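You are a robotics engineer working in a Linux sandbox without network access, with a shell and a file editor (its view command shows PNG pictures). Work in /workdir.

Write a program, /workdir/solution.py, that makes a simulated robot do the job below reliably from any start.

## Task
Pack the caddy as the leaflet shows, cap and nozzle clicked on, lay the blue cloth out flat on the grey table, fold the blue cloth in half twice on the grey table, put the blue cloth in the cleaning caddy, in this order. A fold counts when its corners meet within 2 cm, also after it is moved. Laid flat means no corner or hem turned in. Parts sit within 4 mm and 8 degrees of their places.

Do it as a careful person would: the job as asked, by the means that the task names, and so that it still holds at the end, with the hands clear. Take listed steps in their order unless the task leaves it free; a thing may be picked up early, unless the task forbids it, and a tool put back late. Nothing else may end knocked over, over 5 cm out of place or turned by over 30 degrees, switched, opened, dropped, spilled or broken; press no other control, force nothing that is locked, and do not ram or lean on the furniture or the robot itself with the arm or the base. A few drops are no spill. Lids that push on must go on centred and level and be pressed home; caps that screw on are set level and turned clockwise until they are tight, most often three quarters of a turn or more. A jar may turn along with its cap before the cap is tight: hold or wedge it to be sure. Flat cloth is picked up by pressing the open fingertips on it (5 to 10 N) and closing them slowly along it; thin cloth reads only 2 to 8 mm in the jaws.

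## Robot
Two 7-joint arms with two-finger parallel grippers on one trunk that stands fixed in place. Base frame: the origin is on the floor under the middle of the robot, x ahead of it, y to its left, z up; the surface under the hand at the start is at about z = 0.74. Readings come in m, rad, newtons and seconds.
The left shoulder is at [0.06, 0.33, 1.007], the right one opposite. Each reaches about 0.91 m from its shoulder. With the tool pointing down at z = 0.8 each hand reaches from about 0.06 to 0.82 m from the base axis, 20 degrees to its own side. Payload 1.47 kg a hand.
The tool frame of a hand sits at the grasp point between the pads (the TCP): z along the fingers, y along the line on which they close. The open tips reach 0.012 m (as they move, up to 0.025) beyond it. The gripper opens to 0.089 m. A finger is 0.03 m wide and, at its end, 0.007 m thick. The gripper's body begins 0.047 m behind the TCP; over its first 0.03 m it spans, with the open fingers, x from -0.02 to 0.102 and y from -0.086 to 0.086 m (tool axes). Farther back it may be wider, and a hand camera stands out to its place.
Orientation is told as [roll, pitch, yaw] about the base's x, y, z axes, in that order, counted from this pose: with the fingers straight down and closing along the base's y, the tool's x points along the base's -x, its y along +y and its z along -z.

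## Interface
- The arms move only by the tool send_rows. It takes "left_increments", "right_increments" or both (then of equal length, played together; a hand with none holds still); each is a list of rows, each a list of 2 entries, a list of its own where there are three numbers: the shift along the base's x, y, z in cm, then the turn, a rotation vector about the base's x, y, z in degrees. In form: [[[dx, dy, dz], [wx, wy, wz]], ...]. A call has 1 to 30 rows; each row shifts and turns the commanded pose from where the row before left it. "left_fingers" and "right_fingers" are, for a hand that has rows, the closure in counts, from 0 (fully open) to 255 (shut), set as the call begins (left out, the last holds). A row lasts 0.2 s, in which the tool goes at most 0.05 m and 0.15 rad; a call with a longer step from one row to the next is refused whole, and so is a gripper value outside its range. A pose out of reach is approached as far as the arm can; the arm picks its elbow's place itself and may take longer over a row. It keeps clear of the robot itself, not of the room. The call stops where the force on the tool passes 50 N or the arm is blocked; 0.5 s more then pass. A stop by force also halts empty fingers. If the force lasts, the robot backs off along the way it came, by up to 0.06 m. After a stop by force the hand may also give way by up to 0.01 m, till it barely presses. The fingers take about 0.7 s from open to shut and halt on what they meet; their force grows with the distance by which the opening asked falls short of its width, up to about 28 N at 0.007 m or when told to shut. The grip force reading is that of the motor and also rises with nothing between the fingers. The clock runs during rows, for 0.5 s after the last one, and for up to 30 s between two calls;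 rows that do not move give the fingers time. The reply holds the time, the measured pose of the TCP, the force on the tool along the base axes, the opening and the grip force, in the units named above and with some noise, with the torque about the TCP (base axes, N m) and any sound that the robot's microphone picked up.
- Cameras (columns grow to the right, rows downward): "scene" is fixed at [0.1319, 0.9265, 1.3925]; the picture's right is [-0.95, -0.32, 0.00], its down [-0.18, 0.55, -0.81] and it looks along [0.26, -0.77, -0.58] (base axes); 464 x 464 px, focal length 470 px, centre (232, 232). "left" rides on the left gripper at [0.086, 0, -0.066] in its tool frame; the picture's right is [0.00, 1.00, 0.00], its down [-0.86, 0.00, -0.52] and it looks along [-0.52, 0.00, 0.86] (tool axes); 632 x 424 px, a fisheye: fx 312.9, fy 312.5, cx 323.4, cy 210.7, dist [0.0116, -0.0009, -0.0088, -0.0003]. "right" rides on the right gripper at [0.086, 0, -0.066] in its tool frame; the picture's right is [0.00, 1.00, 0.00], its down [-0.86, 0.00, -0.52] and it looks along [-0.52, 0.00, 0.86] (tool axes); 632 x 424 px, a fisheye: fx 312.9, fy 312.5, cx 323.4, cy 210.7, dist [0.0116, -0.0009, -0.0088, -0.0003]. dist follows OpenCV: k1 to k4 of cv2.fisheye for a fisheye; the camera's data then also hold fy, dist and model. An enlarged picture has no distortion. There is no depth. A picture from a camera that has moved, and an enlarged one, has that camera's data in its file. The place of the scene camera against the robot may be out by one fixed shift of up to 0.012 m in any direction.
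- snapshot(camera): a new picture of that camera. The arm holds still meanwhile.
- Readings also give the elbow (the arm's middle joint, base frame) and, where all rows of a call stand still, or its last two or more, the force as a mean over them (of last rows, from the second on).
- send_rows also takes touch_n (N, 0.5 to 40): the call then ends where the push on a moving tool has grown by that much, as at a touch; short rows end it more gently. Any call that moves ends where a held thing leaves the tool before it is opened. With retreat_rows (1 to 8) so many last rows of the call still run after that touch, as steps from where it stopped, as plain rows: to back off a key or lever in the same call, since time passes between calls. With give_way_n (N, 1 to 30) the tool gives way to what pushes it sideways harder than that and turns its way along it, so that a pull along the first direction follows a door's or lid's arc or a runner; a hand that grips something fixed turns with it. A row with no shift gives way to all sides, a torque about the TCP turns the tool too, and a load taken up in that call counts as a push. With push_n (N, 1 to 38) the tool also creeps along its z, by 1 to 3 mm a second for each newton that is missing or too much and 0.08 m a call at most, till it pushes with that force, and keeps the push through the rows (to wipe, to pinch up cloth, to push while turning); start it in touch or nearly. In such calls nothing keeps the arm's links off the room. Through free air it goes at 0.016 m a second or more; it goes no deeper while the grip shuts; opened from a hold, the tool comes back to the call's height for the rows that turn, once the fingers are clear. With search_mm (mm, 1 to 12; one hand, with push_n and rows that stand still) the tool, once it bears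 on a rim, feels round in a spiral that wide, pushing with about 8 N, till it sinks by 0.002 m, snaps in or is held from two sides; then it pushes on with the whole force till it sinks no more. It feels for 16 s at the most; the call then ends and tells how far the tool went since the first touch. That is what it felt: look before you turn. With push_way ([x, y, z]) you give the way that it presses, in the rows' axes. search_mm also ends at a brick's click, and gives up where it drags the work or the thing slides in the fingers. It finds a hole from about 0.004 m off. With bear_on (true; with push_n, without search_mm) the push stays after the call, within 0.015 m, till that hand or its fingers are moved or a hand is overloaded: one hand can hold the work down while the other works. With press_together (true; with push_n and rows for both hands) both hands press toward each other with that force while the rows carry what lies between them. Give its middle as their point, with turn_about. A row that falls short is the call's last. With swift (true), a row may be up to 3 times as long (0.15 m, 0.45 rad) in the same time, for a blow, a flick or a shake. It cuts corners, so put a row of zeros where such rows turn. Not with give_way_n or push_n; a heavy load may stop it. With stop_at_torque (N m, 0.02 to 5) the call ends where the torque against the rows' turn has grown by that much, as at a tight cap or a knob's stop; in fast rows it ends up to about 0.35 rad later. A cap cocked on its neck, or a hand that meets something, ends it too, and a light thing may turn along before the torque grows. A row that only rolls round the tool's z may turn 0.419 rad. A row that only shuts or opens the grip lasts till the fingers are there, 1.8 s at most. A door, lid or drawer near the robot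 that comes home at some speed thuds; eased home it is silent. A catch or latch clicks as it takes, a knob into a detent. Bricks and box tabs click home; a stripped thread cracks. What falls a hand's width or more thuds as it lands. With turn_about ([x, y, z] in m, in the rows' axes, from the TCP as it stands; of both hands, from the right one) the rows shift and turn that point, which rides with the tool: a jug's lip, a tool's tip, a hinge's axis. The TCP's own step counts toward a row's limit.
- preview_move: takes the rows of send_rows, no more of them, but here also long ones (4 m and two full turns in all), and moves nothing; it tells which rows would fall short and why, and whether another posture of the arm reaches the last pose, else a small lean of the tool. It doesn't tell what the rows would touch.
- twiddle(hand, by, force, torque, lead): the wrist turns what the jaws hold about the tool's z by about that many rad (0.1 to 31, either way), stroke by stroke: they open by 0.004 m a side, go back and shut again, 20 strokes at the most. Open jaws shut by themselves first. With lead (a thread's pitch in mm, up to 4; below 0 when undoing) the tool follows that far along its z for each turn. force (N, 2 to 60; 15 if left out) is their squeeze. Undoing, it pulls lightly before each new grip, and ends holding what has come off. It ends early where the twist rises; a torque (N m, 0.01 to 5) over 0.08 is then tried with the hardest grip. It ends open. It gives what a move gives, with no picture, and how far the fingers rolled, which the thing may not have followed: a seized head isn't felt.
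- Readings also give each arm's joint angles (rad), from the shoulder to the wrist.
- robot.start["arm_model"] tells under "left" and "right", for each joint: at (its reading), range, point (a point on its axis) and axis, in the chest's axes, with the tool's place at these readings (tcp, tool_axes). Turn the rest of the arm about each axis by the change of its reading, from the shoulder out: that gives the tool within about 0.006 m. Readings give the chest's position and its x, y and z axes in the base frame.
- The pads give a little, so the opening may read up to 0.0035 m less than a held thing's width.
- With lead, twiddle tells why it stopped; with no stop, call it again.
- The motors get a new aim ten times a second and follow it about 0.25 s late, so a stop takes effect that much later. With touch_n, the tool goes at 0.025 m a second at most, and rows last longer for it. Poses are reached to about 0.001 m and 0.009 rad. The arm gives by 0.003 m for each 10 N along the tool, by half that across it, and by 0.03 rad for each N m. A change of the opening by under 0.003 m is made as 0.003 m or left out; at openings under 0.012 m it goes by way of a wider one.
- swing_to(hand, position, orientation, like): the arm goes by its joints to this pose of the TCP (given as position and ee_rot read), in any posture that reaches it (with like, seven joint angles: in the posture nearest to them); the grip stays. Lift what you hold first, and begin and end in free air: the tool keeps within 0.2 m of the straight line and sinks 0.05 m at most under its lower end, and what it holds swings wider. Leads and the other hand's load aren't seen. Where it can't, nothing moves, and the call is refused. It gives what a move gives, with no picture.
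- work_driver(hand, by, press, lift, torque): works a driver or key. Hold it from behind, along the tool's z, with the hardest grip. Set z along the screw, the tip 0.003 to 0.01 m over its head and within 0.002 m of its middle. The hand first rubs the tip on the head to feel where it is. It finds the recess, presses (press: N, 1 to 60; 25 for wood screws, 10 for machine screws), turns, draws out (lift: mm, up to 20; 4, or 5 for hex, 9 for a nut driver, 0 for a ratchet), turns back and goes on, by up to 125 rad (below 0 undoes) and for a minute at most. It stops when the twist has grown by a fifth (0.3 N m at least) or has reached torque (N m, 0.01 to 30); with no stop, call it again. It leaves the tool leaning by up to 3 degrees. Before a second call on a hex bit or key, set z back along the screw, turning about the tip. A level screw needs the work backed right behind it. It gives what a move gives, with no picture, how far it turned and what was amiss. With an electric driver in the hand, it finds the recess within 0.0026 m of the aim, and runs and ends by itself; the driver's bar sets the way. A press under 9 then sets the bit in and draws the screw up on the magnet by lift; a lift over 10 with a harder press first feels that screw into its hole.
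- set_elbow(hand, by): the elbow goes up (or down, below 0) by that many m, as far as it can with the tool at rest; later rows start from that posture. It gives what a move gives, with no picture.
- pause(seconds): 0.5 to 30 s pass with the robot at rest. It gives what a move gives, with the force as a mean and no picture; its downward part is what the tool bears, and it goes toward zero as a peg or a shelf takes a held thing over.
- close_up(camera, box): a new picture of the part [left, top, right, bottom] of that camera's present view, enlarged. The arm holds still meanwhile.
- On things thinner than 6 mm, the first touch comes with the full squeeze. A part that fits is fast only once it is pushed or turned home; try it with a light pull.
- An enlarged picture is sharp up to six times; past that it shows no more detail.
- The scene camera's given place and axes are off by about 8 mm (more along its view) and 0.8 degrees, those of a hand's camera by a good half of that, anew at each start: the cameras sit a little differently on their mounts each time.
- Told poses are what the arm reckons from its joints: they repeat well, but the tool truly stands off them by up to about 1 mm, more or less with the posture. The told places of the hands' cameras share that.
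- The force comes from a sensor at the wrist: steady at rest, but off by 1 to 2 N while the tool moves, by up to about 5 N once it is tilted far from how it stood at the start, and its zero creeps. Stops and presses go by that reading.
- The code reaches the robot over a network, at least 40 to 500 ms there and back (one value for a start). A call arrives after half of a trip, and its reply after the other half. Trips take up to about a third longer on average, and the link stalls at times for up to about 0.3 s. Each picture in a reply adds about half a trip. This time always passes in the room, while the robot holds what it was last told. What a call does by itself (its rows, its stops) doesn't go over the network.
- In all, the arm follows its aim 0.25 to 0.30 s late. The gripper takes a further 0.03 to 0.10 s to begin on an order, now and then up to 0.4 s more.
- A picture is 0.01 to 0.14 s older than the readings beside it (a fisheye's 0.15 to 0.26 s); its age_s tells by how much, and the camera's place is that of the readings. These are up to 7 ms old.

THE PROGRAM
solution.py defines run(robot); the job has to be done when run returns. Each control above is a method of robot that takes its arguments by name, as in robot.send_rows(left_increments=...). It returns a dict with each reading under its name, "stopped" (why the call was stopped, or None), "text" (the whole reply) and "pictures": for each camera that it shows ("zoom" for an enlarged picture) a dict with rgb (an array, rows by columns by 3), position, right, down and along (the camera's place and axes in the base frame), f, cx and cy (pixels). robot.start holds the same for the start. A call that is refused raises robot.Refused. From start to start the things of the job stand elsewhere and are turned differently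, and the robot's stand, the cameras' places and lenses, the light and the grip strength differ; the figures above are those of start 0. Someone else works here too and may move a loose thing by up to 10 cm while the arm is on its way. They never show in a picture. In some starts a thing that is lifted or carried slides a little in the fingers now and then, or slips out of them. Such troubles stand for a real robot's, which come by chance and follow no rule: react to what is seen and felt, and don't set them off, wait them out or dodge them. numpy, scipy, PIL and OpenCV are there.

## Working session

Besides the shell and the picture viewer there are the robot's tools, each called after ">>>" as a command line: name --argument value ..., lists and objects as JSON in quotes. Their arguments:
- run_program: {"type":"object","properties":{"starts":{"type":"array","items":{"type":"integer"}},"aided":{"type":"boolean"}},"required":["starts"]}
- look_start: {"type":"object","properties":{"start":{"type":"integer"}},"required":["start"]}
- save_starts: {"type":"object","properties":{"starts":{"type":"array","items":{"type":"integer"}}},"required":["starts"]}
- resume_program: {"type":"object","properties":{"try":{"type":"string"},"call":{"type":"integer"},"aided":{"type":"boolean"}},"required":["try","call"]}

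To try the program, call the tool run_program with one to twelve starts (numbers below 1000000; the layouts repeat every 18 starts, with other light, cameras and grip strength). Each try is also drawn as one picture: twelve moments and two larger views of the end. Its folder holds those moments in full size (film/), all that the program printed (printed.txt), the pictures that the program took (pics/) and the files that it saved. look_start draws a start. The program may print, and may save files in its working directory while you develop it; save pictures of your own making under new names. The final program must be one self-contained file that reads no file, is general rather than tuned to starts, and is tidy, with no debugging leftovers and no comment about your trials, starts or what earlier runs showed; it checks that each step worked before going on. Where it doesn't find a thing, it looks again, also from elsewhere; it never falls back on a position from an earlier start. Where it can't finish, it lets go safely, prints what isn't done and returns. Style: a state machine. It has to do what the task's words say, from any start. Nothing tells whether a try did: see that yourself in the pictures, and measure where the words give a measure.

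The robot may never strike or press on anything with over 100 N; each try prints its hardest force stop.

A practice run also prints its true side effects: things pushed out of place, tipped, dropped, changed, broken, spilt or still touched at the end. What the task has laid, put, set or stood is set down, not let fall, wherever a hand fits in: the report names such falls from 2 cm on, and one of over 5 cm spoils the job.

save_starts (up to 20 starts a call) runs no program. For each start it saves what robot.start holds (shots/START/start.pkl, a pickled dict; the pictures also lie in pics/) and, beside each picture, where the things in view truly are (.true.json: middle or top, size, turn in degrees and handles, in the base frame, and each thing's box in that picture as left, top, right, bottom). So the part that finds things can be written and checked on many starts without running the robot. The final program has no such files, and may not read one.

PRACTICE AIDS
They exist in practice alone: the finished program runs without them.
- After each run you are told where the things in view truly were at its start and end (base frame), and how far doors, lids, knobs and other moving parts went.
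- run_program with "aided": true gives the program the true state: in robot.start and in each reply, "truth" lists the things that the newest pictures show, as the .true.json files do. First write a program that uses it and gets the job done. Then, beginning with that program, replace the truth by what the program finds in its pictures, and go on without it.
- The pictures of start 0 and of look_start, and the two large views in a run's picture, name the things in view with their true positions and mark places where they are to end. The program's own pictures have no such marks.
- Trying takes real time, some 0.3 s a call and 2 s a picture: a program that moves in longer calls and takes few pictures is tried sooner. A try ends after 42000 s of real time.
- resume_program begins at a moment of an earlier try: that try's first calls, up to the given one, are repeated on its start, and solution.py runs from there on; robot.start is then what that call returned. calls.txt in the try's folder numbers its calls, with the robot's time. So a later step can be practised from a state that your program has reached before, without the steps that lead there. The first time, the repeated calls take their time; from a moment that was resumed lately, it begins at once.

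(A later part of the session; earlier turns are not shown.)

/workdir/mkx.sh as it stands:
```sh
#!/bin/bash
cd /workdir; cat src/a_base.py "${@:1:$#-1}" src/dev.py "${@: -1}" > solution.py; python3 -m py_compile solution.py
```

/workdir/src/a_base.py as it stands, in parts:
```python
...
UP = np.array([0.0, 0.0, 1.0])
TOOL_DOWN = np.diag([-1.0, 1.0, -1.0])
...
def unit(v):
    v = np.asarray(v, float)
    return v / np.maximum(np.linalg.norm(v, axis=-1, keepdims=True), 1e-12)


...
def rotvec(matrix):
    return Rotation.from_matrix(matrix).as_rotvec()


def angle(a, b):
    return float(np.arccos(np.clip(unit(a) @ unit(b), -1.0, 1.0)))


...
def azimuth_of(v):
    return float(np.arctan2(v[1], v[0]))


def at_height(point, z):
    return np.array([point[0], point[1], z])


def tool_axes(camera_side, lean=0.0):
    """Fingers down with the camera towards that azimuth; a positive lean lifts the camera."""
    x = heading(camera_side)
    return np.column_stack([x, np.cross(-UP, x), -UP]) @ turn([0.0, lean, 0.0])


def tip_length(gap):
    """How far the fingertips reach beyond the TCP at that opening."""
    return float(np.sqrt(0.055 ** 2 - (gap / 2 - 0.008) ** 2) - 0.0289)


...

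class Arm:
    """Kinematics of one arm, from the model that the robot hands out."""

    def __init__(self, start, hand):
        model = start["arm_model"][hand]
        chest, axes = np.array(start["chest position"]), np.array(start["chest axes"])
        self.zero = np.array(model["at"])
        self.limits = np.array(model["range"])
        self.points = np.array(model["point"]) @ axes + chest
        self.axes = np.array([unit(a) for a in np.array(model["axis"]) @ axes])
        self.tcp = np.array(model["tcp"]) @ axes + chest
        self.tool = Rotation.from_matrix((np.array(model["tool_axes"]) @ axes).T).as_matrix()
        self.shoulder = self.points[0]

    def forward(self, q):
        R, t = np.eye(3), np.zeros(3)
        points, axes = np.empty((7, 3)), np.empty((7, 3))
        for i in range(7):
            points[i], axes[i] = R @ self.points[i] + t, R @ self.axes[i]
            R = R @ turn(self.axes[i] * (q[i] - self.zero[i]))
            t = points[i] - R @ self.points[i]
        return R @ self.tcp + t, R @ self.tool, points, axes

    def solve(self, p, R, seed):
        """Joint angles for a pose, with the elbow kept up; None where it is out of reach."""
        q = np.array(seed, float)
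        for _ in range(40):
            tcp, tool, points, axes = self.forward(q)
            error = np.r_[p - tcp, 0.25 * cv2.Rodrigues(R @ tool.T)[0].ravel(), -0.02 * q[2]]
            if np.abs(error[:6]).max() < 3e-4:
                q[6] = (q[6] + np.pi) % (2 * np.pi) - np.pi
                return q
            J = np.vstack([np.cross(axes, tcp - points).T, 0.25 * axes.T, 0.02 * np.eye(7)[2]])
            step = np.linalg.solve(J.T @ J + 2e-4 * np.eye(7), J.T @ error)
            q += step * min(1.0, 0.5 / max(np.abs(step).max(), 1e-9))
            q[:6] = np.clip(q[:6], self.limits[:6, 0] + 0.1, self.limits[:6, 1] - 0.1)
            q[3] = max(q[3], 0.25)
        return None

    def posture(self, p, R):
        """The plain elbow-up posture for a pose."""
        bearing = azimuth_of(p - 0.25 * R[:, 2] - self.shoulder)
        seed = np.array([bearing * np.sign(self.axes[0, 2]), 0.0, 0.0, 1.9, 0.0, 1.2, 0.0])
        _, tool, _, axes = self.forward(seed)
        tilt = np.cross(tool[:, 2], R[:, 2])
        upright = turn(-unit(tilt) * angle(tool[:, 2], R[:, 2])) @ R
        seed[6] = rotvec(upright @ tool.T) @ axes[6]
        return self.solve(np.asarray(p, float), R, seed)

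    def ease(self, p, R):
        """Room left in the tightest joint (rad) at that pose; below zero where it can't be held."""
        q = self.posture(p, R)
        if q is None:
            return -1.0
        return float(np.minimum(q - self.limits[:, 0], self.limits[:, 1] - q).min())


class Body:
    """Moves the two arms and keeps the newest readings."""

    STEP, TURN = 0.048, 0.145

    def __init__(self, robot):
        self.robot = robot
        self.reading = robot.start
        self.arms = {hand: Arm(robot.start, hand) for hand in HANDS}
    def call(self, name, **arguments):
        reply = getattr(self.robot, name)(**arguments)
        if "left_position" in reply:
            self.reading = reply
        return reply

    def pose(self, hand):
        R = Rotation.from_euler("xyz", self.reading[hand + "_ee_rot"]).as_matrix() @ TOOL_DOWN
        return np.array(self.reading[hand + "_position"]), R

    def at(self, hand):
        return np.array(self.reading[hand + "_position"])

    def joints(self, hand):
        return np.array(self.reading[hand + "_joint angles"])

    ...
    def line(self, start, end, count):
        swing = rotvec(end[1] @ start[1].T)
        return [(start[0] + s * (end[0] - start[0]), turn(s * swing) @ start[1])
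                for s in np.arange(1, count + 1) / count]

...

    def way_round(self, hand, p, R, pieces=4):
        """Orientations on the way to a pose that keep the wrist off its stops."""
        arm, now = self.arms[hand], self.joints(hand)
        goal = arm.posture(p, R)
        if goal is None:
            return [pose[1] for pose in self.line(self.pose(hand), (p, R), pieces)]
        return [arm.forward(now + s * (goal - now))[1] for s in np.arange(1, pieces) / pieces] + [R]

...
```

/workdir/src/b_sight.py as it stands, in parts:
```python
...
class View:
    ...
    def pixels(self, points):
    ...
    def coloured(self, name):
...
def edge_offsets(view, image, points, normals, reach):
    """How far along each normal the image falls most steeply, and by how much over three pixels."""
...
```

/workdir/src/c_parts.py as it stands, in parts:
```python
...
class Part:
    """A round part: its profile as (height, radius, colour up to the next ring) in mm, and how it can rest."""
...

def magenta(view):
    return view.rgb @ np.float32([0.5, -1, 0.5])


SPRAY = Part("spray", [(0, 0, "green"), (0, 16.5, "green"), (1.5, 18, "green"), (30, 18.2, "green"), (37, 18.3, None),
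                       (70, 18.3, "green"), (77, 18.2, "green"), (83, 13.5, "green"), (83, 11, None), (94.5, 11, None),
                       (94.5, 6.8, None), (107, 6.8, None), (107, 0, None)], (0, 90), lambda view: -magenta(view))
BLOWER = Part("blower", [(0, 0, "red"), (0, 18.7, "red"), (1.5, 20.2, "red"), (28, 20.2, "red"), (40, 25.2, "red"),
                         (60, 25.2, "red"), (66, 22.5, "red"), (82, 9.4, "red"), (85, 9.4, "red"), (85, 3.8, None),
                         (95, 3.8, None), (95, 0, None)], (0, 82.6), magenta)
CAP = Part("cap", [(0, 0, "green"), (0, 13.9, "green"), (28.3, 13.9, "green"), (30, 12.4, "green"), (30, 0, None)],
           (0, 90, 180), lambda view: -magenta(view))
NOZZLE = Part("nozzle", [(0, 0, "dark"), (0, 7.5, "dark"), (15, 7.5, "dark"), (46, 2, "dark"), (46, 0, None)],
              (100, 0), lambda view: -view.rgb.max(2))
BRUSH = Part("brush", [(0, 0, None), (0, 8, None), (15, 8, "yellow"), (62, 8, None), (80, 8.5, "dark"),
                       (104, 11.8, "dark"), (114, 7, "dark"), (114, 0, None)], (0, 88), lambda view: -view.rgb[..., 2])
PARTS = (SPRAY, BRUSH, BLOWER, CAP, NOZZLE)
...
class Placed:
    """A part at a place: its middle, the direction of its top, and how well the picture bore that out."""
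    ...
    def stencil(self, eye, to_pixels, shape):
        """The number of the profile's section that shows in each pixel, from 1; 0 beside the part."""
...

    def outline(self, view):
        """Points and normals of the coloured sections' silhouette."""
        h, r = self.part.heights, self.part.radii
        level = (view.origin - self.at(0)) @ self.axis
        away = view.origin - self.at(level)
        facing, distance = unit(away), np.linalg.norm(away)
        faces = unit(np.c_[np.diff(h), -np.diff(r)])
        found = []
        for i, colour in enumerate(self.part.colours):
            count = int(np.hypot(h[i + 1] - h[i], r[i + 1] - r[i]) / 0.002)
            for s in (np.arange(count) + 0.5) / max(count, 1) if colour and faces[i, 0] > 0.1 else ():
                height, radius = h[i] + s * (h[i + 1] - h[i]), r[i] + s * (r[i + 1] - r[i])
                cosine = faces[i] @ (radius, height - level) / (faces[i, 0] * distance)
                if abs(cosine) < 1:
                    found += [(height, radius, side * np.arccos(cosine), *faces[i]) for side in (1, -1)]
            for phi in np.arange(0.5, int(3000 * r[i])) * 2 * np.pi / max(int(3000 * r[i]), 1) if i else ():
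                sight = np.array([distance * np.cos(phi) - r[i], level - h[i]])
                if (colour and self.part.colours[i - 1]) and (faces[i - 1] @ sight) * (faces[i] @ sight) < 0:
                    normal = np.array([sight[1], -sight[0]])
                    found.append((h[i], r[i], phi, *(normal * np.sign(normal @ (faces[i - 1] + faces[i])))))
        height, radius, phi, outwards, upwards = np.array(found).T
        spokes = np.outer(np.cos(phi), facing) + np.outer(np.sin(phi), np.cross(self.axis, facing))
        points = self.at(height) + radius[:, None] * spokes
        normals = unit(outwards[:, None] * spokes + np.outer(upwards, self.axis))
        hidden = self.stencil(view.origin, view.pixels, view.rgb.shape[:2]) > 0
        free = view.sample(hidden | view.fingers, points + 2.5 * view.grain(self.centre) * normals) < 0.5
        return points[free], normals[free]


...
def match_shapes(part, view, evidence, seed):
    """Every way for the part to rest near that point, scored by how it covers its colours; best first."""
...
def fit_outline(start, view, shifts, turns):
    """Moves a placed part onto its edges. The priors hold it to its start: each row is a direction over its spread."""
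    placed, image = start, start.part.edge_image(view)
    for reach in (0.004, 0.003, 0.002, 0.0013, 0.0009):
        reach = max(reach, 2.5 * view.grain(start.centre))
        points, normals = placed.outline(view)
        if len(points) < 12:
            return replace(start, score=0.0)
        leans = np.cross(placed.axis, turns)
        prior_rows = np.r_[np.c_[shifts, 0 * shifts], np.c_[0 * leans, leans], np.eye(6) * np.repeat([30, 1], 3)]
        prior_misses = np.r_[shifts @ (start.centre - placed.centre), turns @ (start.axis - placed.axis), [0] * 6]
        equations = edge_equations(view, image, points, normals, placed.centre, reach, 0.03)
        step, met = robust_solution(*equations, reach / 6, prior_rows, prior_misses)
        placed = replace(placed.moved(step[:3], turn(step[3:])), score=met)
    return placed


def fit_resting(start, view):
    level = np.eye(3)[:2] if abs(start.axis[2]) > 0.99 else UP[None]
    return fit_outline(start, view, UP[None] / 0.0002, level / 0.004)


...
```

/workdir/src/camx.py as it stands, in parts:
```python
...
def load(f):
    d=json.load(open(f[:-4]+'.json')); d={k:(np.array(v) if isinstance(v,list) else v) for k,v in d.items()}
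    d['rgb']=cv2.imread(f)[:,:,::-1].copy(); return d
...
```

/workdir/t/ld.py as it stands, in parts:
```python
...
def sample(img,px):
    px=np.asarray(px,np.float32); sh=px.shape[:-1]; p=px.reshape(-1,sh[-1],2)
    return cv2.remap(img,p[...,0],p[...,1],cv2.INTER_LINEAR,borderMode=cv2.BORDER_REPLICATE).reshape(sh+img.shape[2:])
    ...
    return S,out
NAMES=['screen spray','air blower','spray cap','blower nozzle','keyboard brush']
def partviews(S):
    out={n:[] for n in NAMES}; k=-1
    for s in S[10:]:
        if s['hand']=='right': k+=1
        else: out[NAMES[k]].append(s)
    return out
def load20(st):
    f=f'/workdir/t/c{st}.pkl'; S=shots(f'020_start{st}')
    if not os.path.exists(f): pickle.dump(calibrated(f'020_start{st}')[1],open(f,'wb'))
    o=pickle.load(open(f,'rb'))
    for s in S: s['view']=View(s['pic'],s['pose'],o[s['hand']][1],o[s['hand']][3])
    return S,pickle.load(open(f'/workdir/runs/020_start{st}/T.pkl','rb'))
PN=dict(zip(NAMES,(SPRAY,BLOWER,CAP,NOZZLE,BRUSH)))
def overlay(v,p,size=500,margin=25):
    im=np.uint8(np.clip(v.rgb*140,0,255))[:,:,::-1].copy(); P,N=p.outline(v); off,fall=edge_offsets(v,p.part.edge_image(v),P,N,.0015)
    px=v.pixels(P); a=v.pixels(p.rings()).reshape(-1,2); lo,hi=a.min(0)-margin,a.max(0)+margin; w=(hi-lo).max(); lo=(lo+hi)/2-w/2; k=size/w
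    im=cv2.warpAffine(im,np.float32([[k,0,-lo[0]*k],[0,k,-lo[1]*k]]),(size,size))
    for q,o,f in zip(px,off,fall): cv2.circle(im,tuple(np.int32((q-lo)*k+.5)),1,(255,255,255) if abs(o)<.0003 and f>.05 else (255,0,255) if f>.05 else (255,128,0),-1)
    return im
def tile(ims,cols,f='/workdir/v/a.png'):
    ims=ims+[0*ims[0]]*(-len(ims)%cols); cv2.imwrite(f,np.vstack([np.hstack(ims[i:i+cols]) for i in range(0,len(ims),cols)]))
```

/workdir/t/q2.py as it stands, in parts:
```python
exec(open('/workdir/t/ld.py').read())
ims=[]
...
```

View /workdir/v/a.png

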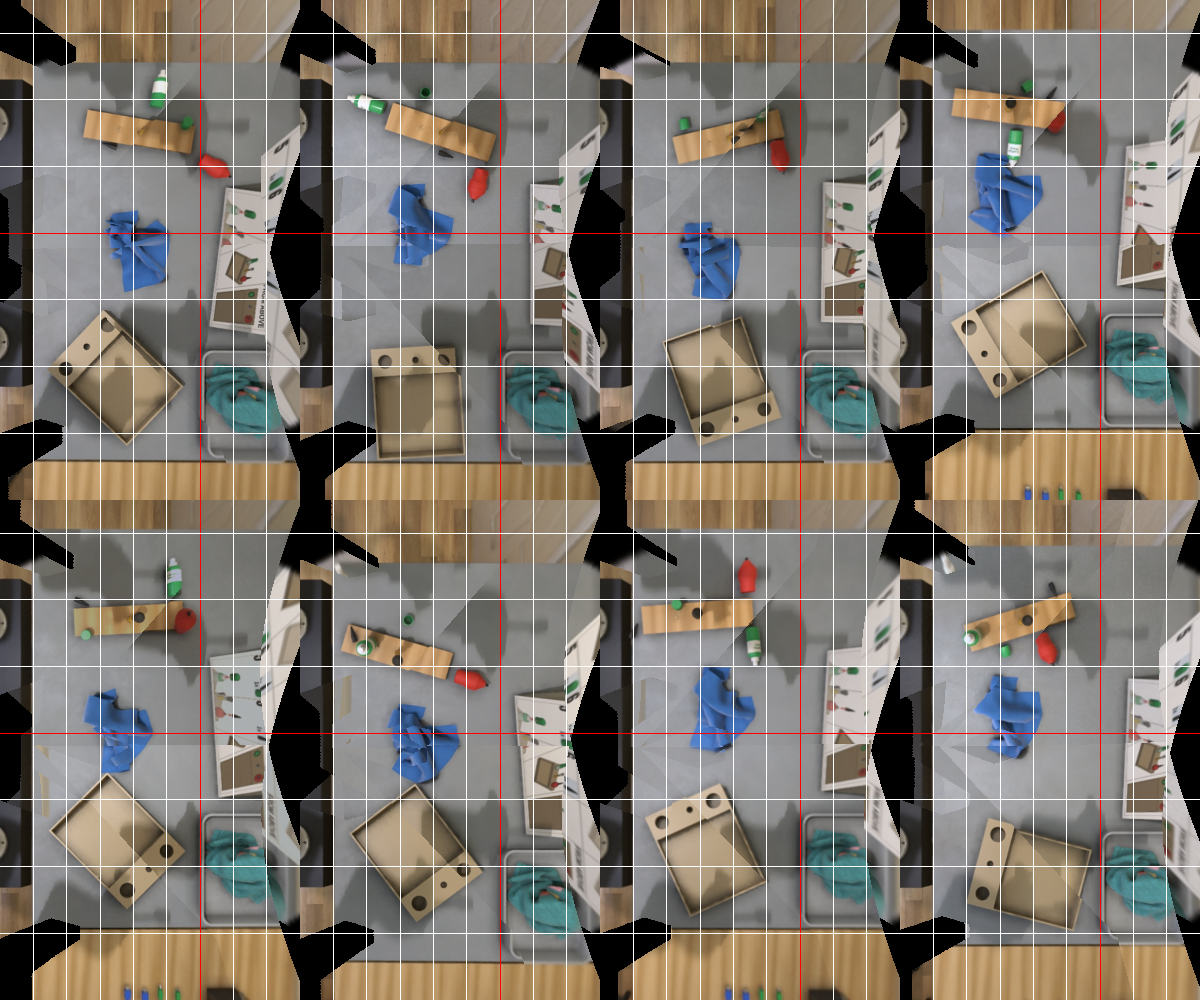

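```bash
cd /workdir; cat > t/q3.py <<'EOF'
exec(open('/workdir/t/ld.py').read())
c=[]
for st in (1,2,4,5,6,8,9,10,11,12,14,16):
    S,T=load20(st); t=np.array(T['keyboard brush']['centre'])
    for s in S[10:]:
        v=s['view']
        if s['hand']!='left': continue
        px=v.pixels(np.array([t+.06*UP,t-.04*UP]))
        if (px>10).all() and (px<620).all() and v.sample(v.fingers,np.array([t+.05*UP,t])).max()<.5: c.append((-angle(v.origin-t,UP),st,v,t))
c.sort(key=lambda a:a[0]); ims=[]
for a,st,v,t in c[:6]:
    side=unit(np.cross(UP,v.origin-t)); G=at_height(t,.745)+np.arange(-.02,.02,.0002)[None,:,None]*side+np.arange(.125,0,-.0002)[:,None,None]*UP
    im=np.uint8(np.clip(np.nan_to_num(v.sample(v.rgb,G))*170,0,255))[:,:,::-1].copy()
    p=Placed(BRUSH,t,UP); P,N=p.outline(v); r=unit(P-v.origin); n=np.cross(side,UP); Q=v.origin+r*(((t-v.origin)@n)/(r@n))[:,None]
    for q in Q: cv2.circle(im,(int(((q-t)@side+.02)/.0002),int((.87-q[2])/.0002)),1,(255,0,255),-1)
    for h in range(10,125,10): cv2.putText(im,str(h),(0,int((125-h)*5)+4),0,.4,(255,255,255))
    ims.append(im); print(st,np.degrees(-a))
tile(ims,6)
EOF
python3 t/q3.py
```

```text
6 23.90663939297679
11 22.515756324119103
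1 21.660601221706326
4 21.543024996722803
16 21.520401636861077
8 21.51912114566688
```

View /workdir/v/a.png

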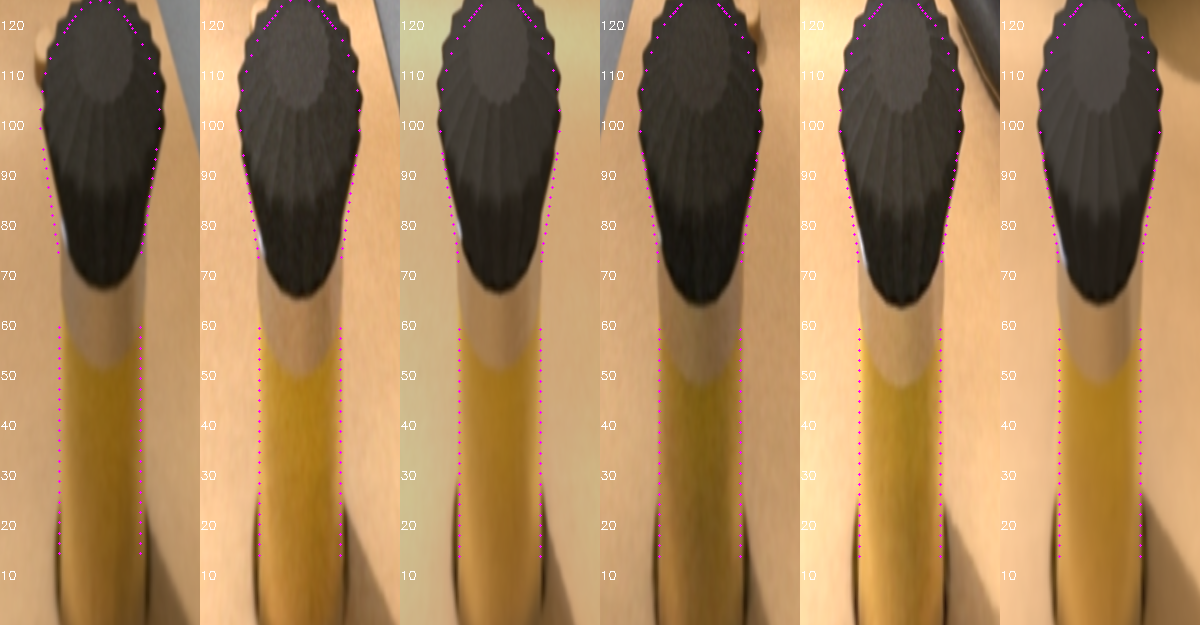

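```bash
cd /workdir; cp src/c_parts.py t/c_parts_v1.txt; python3 - <<'EOF'
s=open('src/c_parts.py').read()
s=s.replace('''def magenta(view):
    return view.rgb @ np.float32([0.5, -1, 0.5])
''','''def redness(view, inside):
    return view.rgb @ np.float32([0.5, -1, 0.5])


def greenness(view, inside):
    return -redness(view, inside)


def blackness(view, inside):
    """Falls from a black part to whatever is beside it, but no further from its shadow to the lit table."""
    light = view.rgb.max(2)
    own = np.median(light[inside]) if inside.any() else 0.3
    return -0.6 * np.log(np.clip(light, 0.05, 1.6 * own + 0.03))


def lack_of_blue(view, inside):
    return -view.rgb[..., 2]
''')
s=s.replace('''SPRAY = Part("spray", [(0, 0, "green"), (0, 16.5, "green"), (1.5, 18, "green"), (30, 18.2, "green"), (37, 18.3, None),''','''SPRAY = Part("spray", [(0, 0, "green"), (0, 16, "green"), (2, 18, "green"), (37, 18.1, None),''')
s=s.replace('''(70, 18.3, "green"), (77, 18.2, "green")''','''(70, 18.1, "green"), (77, 18.1, "green")''')
s=s.replace('''(0, 90), lambda view: -magenta(view))''','''(0, 90), greenness)''')
s=s.replace('''(0, 18.7, "red"), (1.5, 20.2, "red"), (28, 20.2, "red")''','''(0, 18, "red"), (2, 20, "red"), (28, 20, "red")''')
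s=s.replace('''(0, 82.6), magenta)''','''(0, 82.6), redness)''')
s=s.replace('''(0, 90, 180), lambda view: -magenta(view))''','''(0, 90, 180), greenness)''')
s=s.replace('''(100, 0), lambda view: -view.rgb.max(2))''','''(100, 0), blackness)''')
s=s.replace('''(15, 8, "yellow"), (62, 8, None), (80, 8.5, "dark"),
                       (104, 11.8, "dark"), (114, 7, "dark"), (114, 0, None)], (0, 88), lambda view: -view.rgb[..., 2])''','''(15, 8, "yellow"), (66, 8, None), (83, 8, "dark"),
                       (106, 11.8, "dark"), (114, 5.6, "dark"), (114, 0, None)], (0, 88), lack_of_blue)''')
s=s.replace('''    placed, image = start, start.part.edge_image(view)
''','''    placed, image = start, start.part.edge_image(view, start.cover(view))
''')
s=s.replace('''    def outline(self, view):''','''    def cover(self, view):
        return self.stencil(view.origin, view.pixels, view.rgb.shape[:2]) > 0

    def outline(self, view):''')
s=s.replace('''        hidden = self.stencil(view.origin, view.pixels, view.rgb.shape[:2]) > 0
        free = view.sample(hidden | view.fingers,''','''        free = view.sample(self.cover(view) | view.fingers,''')
open('src/c_parts.py','w').write(s)
s=open('t/ld.py').read()
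s=s.replace("p.part.edge_image(v)","p.part.edge_image(v,p.cover(v))")
open('t/ld.py','w').write(s)
EOF
cat > t/q4.py <<'EOF'
exec(open('/workdir/t/ld.py').read())
ims=[]
for st in (1,2,4,5,6,8,9,10,11,12,14,16):
    S,T=load20(st); t=T['blower nozzle']; c=np.array(t['centre']); line=str(st)
    for i,s in enumerate(partviews(S)['blower nozzle']):
        v=s['view']; ev={'dark':v.coloured('dark')&~v.fingers}
        ms=match_shapes(NOZZLE,v,ev,c); sup=.758 if c[2]>.76 else .74
        m=[m for m in ms if abs(m.centre[2]-sup-.0065)<.004 and m.tilt>1][0]
        p=fit_resting(m,v); line+=' | m%.2f s%.2f %s az%d'%(m.score,p.score,np.round(1000*(p.centre-c),1),np.degrees(azimuth_of(p.axis)))
        if i==0: ims.append(overlay(v,p,380))
    print(line)
tile(ims,4)
EOF
python3 t/q4.py
```

```text
1 | m0.52 s0.34 [ 0.8  3.2 -0. ] az-31 | m0.62 s0.69 [-0.2 -0.  -0. ] az-23
2 | m0.61 s0.66 [-0.7  1.3 -0. ] az73 | m0.66 s0.57 [-0.  1. -0.] az73
4 | m0.79 s0.66 [-0.7  1.4 -0. ] az1 | m0.77 s0.64 [-0.2  1.7 -0. ] az1
5 | m0.34 s0.16 [ 4.  -1.5 -0. ] az-120 | m0.82 s0.59 [-0.   1.9 -0. ] az70
6 | m0.69 s0.64 [-0.2  0.1 -0. ] az-178 | m0.67 s0.53 [-0.3 -0.2 -0. ] az-179
8 | m0.44 s0.22 [-8.1 13.7 -0. ] az117 | m0.69 s0.53 [-0.9  1.  -0. ] az107
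9 | m0.51 s0.60 [-3.3 -0.8 -8. ] az-83 | m0.60 s0.56 [ 0.1  0.2 -8. ] az-74
10 | m0.78 s0.64 [-0.6 -0.2 -0. ] az-18 | m0.52 s0.53 [ 0.3  0.1 -0. ] az-19
11 | m0.75 s0.64 [-1.1  0.7 -0. ] az34 | m0.76 s0.67 [-0.6 -0.1 -0. ] az34
12 | m0.70 s0.48 [-1.7  0.4 -0. ] az162 | m0.52 s0.28 [ 1.8 -0.4 -0. ] az-33
14 | m0.62 s0.64 [-0.8 -1.3 -0. ] az52 | m0.59 s0.57 [ 0.6  0.4 -0. ] az53
16 | m0.53 s0.64 [ 0.1  0.4 -0. ] az30 | m0.68 s0.59 [ 0.2  1.5 -0. ] az30
```

View /workdir/v/a.png

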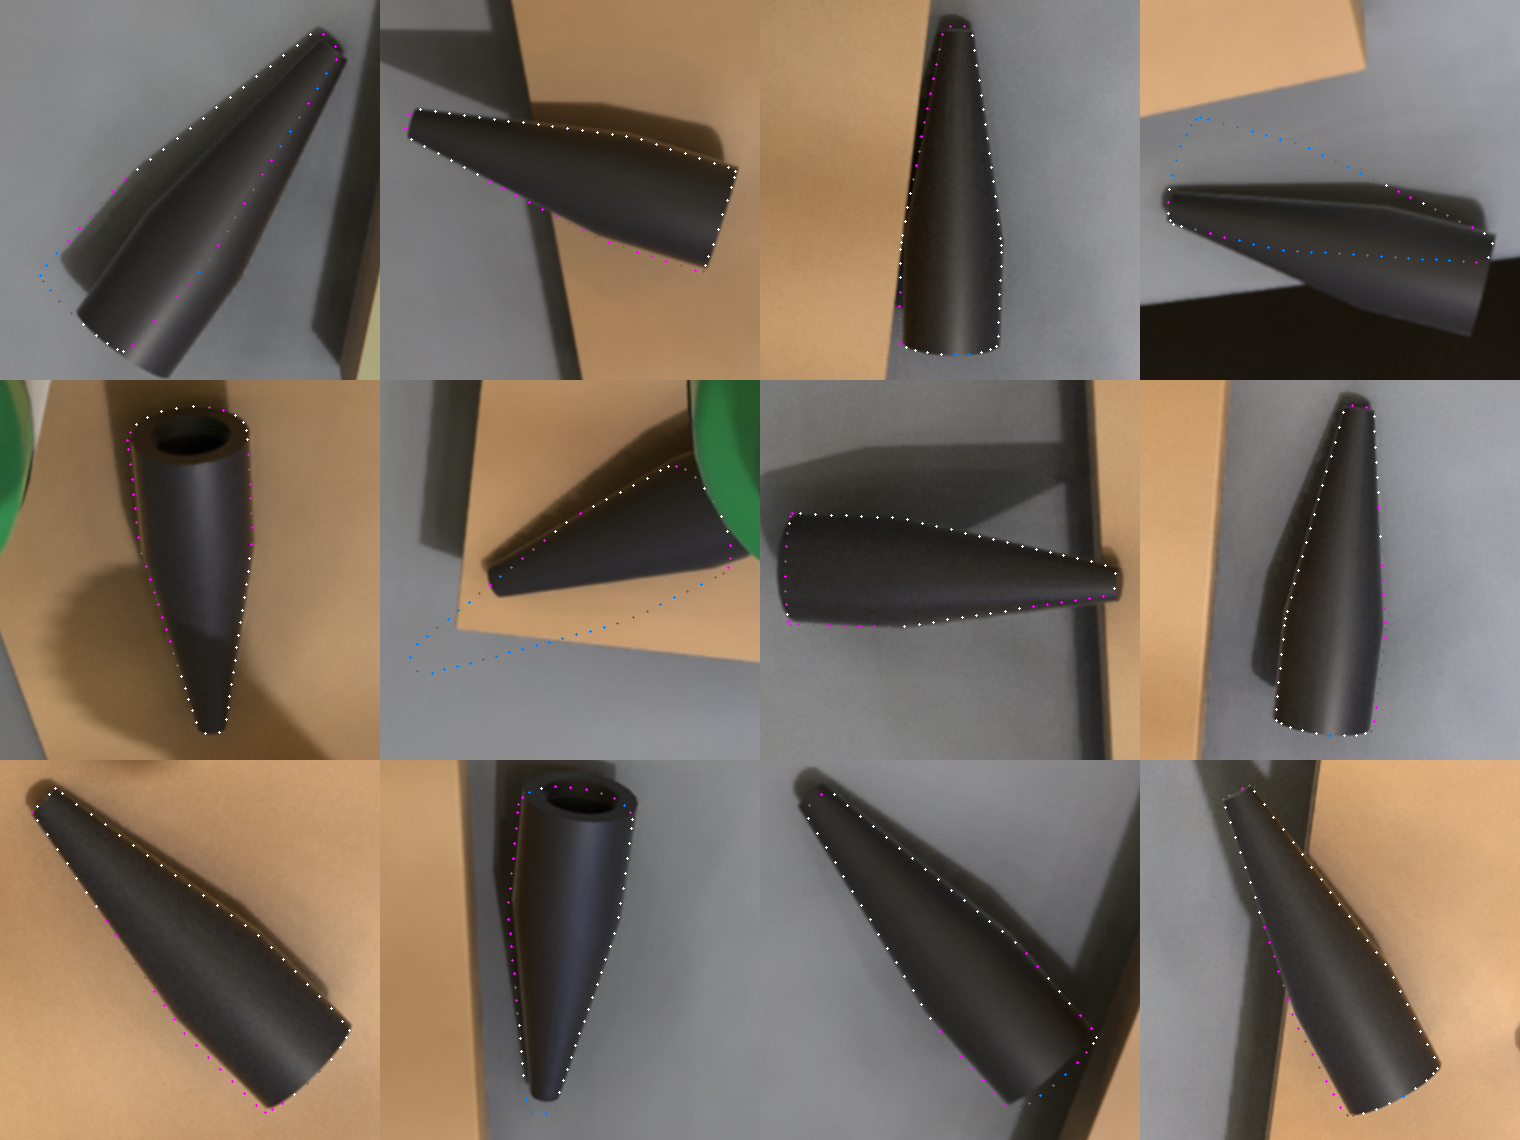

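```bash
cd /workdir; cat > t/q5.py <<'EOF'
exec(open('/workdir/t/ld.py').read())
for name,sts in (('blower nozzle',(2,4,6,10,11,14,16)),('screen spray',(1,5,10,11,12,14)),('air blower',(2,4,5,6,8,9,10,11)),('spray cap',(4,6,9,11,14))):
  part=PN[name]; rows=[]
  for st in sts:
    S,T=load20(st); t=T[name]; c=np.array(t['centre'])
    for i,s in enumerate(partviews(S)[name]):
        v=s['view']; ev={k:v.coloured(k)&~v.fingers for k in part.colours if k}
        ms=match_shapes(part,v,ev,c)
        m=[m for m in ms if abs(m.centre[2]-c[2])<.004 and 1<m.tilt<2][0]
        p=fit_resting(m,v)
        if p.score<.5: continue
        P,N=p.outline(v); off,fall=edge_offsets(v,part.edge_image(v,p.cover(v)),P,N,.0012)
        h=(P-p.at(0))@p.axis; k=N@p.axis
        rows+=[(a,b,o) for a,b,o,f in zip(h,k,off,fall) if f>.04]
  r=np.array(rows); side=r[np.abs(r[:,1])<.75]; w=.004 if part.length<.05 else .008
  print(name,'sides',' '.join('%d:%.2f'%(1000*(a+w/2),1000*np.mean(side[(side[:,0]>=a)&(side[:,0]<a+w),2])) for a in np.arange(0,part.length,w) if ((side[:,0]>=a)&(side[:,0]<a+w)).sum()>5),'| foot %.2f top %.2f'%(1000*np.median(r[r[:,1]<-.75,2]),1000*np.median(np.r_[r[r[:,1]>.75,2],0])))
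EOF
python3 t/q5.py
```

```text
blower nozzle sides 2:-0.45 6:-0.32 10:-0.37 14:-0.39 18:-0.24 22:-0.18 26:-0.15 30:-0.09 34:-0.12 38:-0.12 42:-0.04 46:-0.01 | foot -0.08 top -0.31
screen spray sides 4:0.21 12:0.27 20:0.26 28:0.37 36:0.59 68:0.23 76:0.22 84:0.01 | foot -0.01 top -0.20
air blower sides 4:0.09 12:0.35 20:0.36 28:0.30 36:0.01 44:0.05 52:0.09 60:0.03 68:-0.11 76:-0.03 84:-0.02 | foot -0.62 top 0.05
spray cap sides 2:-0.20 6:-0.07 10:-0.05 14:-0.07 18:-0.06 22:-0.07 26:-0.06 30:-0.02 | foot -0.03 top -0.03
```

```bash
cd /workdir; cat > t/q6.py <<'EOF'
exec(open('/workdir/t/ld.py').read())
st=pickle.load(open('shots/0/start.pkl','rb')); a=Arm(st,'right'); print(a.limits.T)
for j4 in (0,.2,.4,.6,.8,1,1.5,2,2.5,2.9):
    t,R,P,A=a.forward(np.array([0,0,0,j4,0,1.2,0.])); print(j4,np.linalg.norm(P[5]-P[1]).round(4),P[3]-P[1],P[5]-P[3])
for j6 in(-1,0,1,1.57,2.5):
    t,R,P,A=a.forward(np.array([0,0,0,1.9,0,j6,0.])); print(j6,'z',R[:,2],'x',R[:,0],'tcp-wrist',t-P[5],'forearm',A[4])
t,R,P,A=a.forward(np.array([0,0,0,1.9,0,1.2,0.])); print(P,A)
T=json.load(open(glob.glob('shots/3/**/*scene*.true.json',recursive=True)[0])); print([t for t in (T if isinstance(T,list) else T['things']) if t['name'] in('blue cloth','returns basket','parts board') or 'centre' not in t])
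EOF
python3 t/q6.py
```

```text
[[-3.0543 -2.0246 -3.0543 -0.0524 -3.0543 -1.6581 -3.0543]
 [ 3.0543  2.0595  3.0543  3.1591  3.0543  3.1067  3.0543]]
0 0.6359 [ 0.0526 -0.      0.2929] [-0.0776 -0.      0.3424]
0.2 0.6455 [ 0.0526 -0.      0.2929] [-0.008 -0.     0.351]
0.4 0.6487 [ 0.0526 -0.      0.2929] [0.0619 0.     0.3456]
0.6 0.6455 [ 0.0526 -0.      0.2929] [0.1293 0.     0.3264]
0.8 0.6359 [ 0.0526 -0.      0.2929] [0.1916 0.0001 0.2942]
1 0.62 [ 0.0526 -0.      0.2929] [0.2462 0.0001 0.2503]
1.5 0.5538 [ 0.0526 -0.      0.2929] [0.3361 0.0001 0.1016]
2 0.4537 [ 0.0526 -0.      0.2929] [ 0.3437  0.0001 -0.072 ]
2.5 0.3262 [ 0.0526 -0.      0.2929] [ 0.2671  0.0001 -0.2279]
2.9 0.2108 [ 0.0526 -0.      0.2929] [ 0.1572  0.     -0.3139]
-1 z [0.7833 0.0003 0.6216] x [-0.6216 -0.0001  0.7833] tcp-wrist [0.146  0.0001 0.213 ] forearm [ 0.9463  0.0003 -0.3233]
0 z [ 0.9463  0.0002 -0.3233] x [0.3233 0.0002 0.9463] tcp-wrist [ 0.2581  0.0001 -0.0078] forearm [ 0.9463  0.0003 -0.3233]
1 z [ 0.2393 -0.     -0.971 ] x [0.971  0.0003 0.2393] tcp-wrist [ 0.1329  0.     -0.2214] forearm [ 0.9463  0.0003 -0.3233]
1.57 z [-0.3225 -0.0002 -0.9466] x [ 0.9466  0.0002 -0.3225] tcp-wrist [-0.0076 -0.     -0.2581] forearm [ 0.9463  0.0003 -0.3233]
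2.5 z [-0.9516 -0.0003 -0.3073] x [ 0.3073 -0.     -0.9516] tcp-wrist [-0.2115 -0.0001 -0.1483] forearm [ 0.9463  0.0003 -0.3233]
[[ 0.0601 -0.33    1.0069]
 [ 0.0601 -0.33    1.0069]
 [ 0.0602 -0.33    1.2999]
 [ 0.1127 -0.33    1.2998]
 [ 0.4618 -0.3299  1.2625]
 [ 0.4618 -0.3299  1.2625]
 [ 0.5418 -0.3299  1.1687]] [[ 0.      0.      1.    ]
 [-0.0004  1.      0.    ]
 [-0.      0.      1.    ]
 [-0.0004  1.     -0.    ]
 [ 0.9463  0.0003 -0.3233]
 [-0.0003  1.     -0.0001]
 [ 0.0416 -0.0001 -0.9991]]
[{'name': 'blue cloth', 'centre': [0.359, -0.024, 0.76], 'corners': [[0.276, -0.135, 0.741], [0.429, -0.117, 0.741], [0.404, 0.068, 0.741], [0.321, 0.082, 0.753]], 'top_z': 0.807, 'own_corners': [[0.404, 0.068, 0.741], [0.307, 0.009, 0.741], [0.276, -0.135, 0.741], [0.471, -0.032, 0.741]], 'lies_open': 0.25, 'box': [226, 188, 306, 249]}, {'name': 'grey table', 'top': [0.595, -0.085, 0.74], 'size': [1.19, 0.79], 'yaw': 90.0}, {'name': 'cleaning caddy', 'top': [0.496, -0.425, 0.745], 'size': [0.236, 0.228], 'yaw': 127.0}, {'name': 'parts board', 'centre': [0.42, 0.249, 0.753], 'size': [0.08, 0.32, 0.027], 'yaw': -102.0, 'tilt': 0, 'foot_top_z': [0.74, 0.767], 'box': [131, 240, 260, 329]}]
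```

```bash
cd /workdir; cp src/a_base.py t/a_base_v1.txt; python3 - <<'EOF'
s=open('src/a_base.py').read()
a=s.index('class Arm:'); b=s.index('class Body:')
s=s[:a]+'''class Arm:
    """Kinematics of one arm, from the model that the robot hands out; it works on many poses at once."""

    def __init__(self, start, hand):
        model = start["arm_model"][hand]
        chest, axes = np.array(start["chest position"]), np.array(start["chest axes"])
        self.zero = np.array(model["at"])
        self.points = np.array(model["point"]) @ axes + chest
        self.axes = unit(np.array(model["axis"]) @ axes)
        self.skews = np.cross(np.eye(3), self.axes[:, None])
        self.tcp = np.array(model["tcp"]) @ axes + chest
        self.tool = Rotation.from_matrix((np.array(model["tool_axes"]) @ axes).T).as_matrix()
        self.shoulder = self.points[0]
        self.low, self.high = np.array(model["range"]).T
        self.low[[3, 5]], self.high[[3, 5]] = (0.7, 0.15), (2.85, 2.4)

    def forward(self, q):
        R, t = np.tile(np.eye(3), (len(q), 1, 1)), np.zeros((len(q), 3))
        points, axes = np.empty((2, len(q), 7, 3))
        for i, skew in enumerate(self.skews):
            points[:, i], axes[:, i] = R @ self.points[i] + t, R @ self.axes[i]
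            by = (q[:, i] - self.zero[i])[:, None, None]
            R = R @ (np.eye(3) + np.sin(by) * skew + (1 - np.cos(by)) * skew @ skew)
            t = points[:, i] - R @ self.points[i]
        return R @ self.tcp + t, R @ self.tool, points, axes

    def postures(self, p, R):
        """Joint angles for poses, with the elbow up and the wrist bent down; not a number where out of reach."""
        away = p - 0.25 * R[..., 2] - self.shoulder
        q = np.tile([0.0, 0.0, 0.0, 1.9, 0.0, 1.24, 0.0], (len(p), 1))
        q[:, 0] = np.arctan2(away[:, 1], away[:, 0])
        _, tool, _, axes = self.forward(q)
        across = unit(R[..., 1] - R[:, 2:, 1] * (R[..., 2] - UP) / np.minimum(R[:, 2:, 2] - 1, -0.1))
        q[:, 6] = np.arctan2((np.cross(tool[..., 1], across) * axes[:, 6]).sum(1), (tool[..., 1] * across).sum(1))
        todo = np.flatnonzero(np.linalg.norm(away, axis=1) < 0.73)
        solved = np.zeros(len(p), bool)
        for _ in range(20):
            if not len(todo):
                break
            tcp, tool, points, axes = self.forward(q[todo])
            error = np.c_[p[todo] - tcp, 0.25 * rotvec(R[todo] @ tool.transpose(0, 2, 1)), -0.05 * q[todo, 2]]
            J = np.dstack([np.cross(axes, tcp[:, None] - points), 0.25 * axes, 0 * axes[..., :1]])
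            J[:, 2, 6] = 0.05
            step = np.linalg.solve(J @ J.transpose(0, 2, 1) + 2e-4 * np.eye(7), J @ error[..., None])[..., 0]
            q[todo] += step * np.minimum(1.0, 0.6 / (np.abs(step).max(1, keepdims=True) + 1e-9))
            q[:, :6] = np.clip(q[:, :6], self.low[:6], self.high[:6])
            solved[todo] = np.abs(error[:, :6]).max(1) < 5e-4
            todo = todo[~solved[todo]]
        q[:, 6] = (q[:, 6] + np.pi) % (2 * np.pi) - np.pi
        return np.where(solved[:, None], q, np.nan)

    def posture(self, p, R):
        return self.postures(np.array([p], float), np.array([R]))[0]

    def slack(self, q):
        """Room left in the tightest joint, in rad; below zero where the pose can't be held."""
        return np.nan_to_num(np.minimum(q - self.low, self.high - q).min(-1), nan=-1.0)


'''+s[b:]
a=s.index('    def way_round(')
s=s[:a]+'''    def way_round(self, hand, p, R, pieces=10):
        """Poses on the way to a pose that keep the joints off their stops."""
        arm, now = self.arms[hand], self.joints(hand)
        goal = arm.posture(p, R)
        if np.isnan(goal[0]):
            return self.line(self.pose(hand), (p, R), pieces)
        shares = np.arange(pieces + 1)[:, None] / pieces
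        places, turns, _, _ = arm.forward(now + shares * (goal - now))
        places[:, 2] = self.at(hand)[2] + shares[:, 0] * (p[2] - self.at(hand)[2])
        return list(zip(places[1:-1], turns[1:-1])) + [(p, R)]

    def swing(self, hand, p, R):
        orientation = Rotation.from_matrix(R @ TOOL_DOWN).as_euler("xyz")
        self.call("swing_to", hand=hand, position=[float(v) for v in p], orientation=orientation.tolist(),
                  like=self.arms[hand].posture(p, R).tolist())

    def is_at(self, hand, p, R, within=0.003):
        now, turned = self.pose(hand)
        return np.linalg.norm(now - p) < within and np.linalg.norm(rotvec(R @ turned.T)) < 12 * within
'''
s=s.replace('''def tip_length(gap):
    """How far the fingertips reach beyond the TCP at that opening."""
    return float(np.sqrt''','''def tip_length(gap):
    """How far the fingertips reach beyond the TCP at that opening."""
    return float(np.sqrt''')
open('src/a_base.py','w').write(s)
EOF
cat > t/q7.py <<'EOF'
exec(open('/workdir/t/ld.py').read())
st=pickle.load(open('shots/0/start.pkl','rb')); a=Arm(st,'right')
print(np.abs(a.skews[4]@np.array([1,2,3.])-np.cross(a.axes[4],[1,2,3.])).max())
for pt in([.35,-.2,.85],[.45,-.45,.85],[.6,-.55,.85],[.3,-.6,.85],[.6,-.2,.85],[.28,0,.76],[.45,.33,.8],[.53,.31,.8]):
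  for lean in(0,50,70,100):
    R=np.array([tool_axes(z,np.radians(lean)) for z in np.arange(24)*np.pi/12]); p=np.tile(pt,(24,1)); t0=time.time(); q=a.postures(p,R)
    print(pt,'%3d'%lean,'%.3fs'%(time.time()-t0),''.join('.' if s<0 else str(min(9,int(s*20))) for s in a.slack(q)))
EOF
python3 t/q7.py
```

```text
4.440892098500626e-16
[0.35, -0.2, 0.85]   0 0.002s 222222222222210222222222
[0.35, -0.2, 0.85]  50 0.007s ......1477531..1357852..
[0.35, -0.2, 0.85]  70 0.007s ......3555431..12455540.
[0.35, -0.2, 0.85] 100 0.007s ....0..123310...133310.1
[0.45, -0.45, 0.85]   0 0.002s 88888888872.488888888888
[0.45, -0.45, 0.85]  50 0.004s 22369997530.14689985322.
[0.45, -0.45, 0.85]  70 0.006s .0377777531.1467777620..
[0.45, -0.45, 0.85] 100 0.007s 00.13552.......36530.0..
[0.6, -0.55, 0.85]   0 0.002s 999999999600599999999999
[0.6, -0.55, 0.85]  50 0.007s 3899997........699998400
[0.6, -0.55, 0.85]  70 0.007s 589999..........99998500
[0.6, -0.55, 0.85] 100 0.005s 025893..........298520..
[0.3, -0.6, 0.85]   0 0.002s 555555552.45555555555555
[0.3, -0.6, 0.85]  50 0.007s 036986420.135798520..0..
[0.3, -0.6, 0.85]  70 0.006s 146665420.13566663......
[0.3, -0.6, 0.85] 100 0.007s .024530.....14431..0...1
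[0.6, -0.2, 0.85]   0 0.002s 9999999999982.4999999999
[0.6, -0.2, 0.85]  50 0.006s 2.26999997.......8999995
[0.6, -0.2, 0.85]  70 0.007s 2.3699998.........999986
[0.6, -0.2, 0.85] 100 0.006s ...03697..........288520
[0.28, 0, 0.76]   0 0.002s 5555555555555552.4555555
[0.28, 0, 0.76]  50 0.005s 5420.13467765420.1356777
[0.28, 0, 0.76]  70 0.008s 1......024555420.1345543
[0.28, 0, 0.76] 100 0.006s .1431430.1352......04420
[0.45, 0.33, 0.8]   0 0.000s ........................
[0.45, 0.33, 0.8]  50 0.005s 5950.0594...............
[0.45, 0.33, 0.8]  70 0.005s 4996.7994...............
[0.45, 0.33, 0.8] 100 0.005s .851.258................
[0.53, 0.31, 0.8]   0 0.000s ........................
[0.53, 0.31, 0.8]  50 0.005s 283..283................
[0.53, 0.31, 0.8]  70 0.003s 39843794................
[0.53, 0.31, 0.8] 100 0.005s .740.48.................
```

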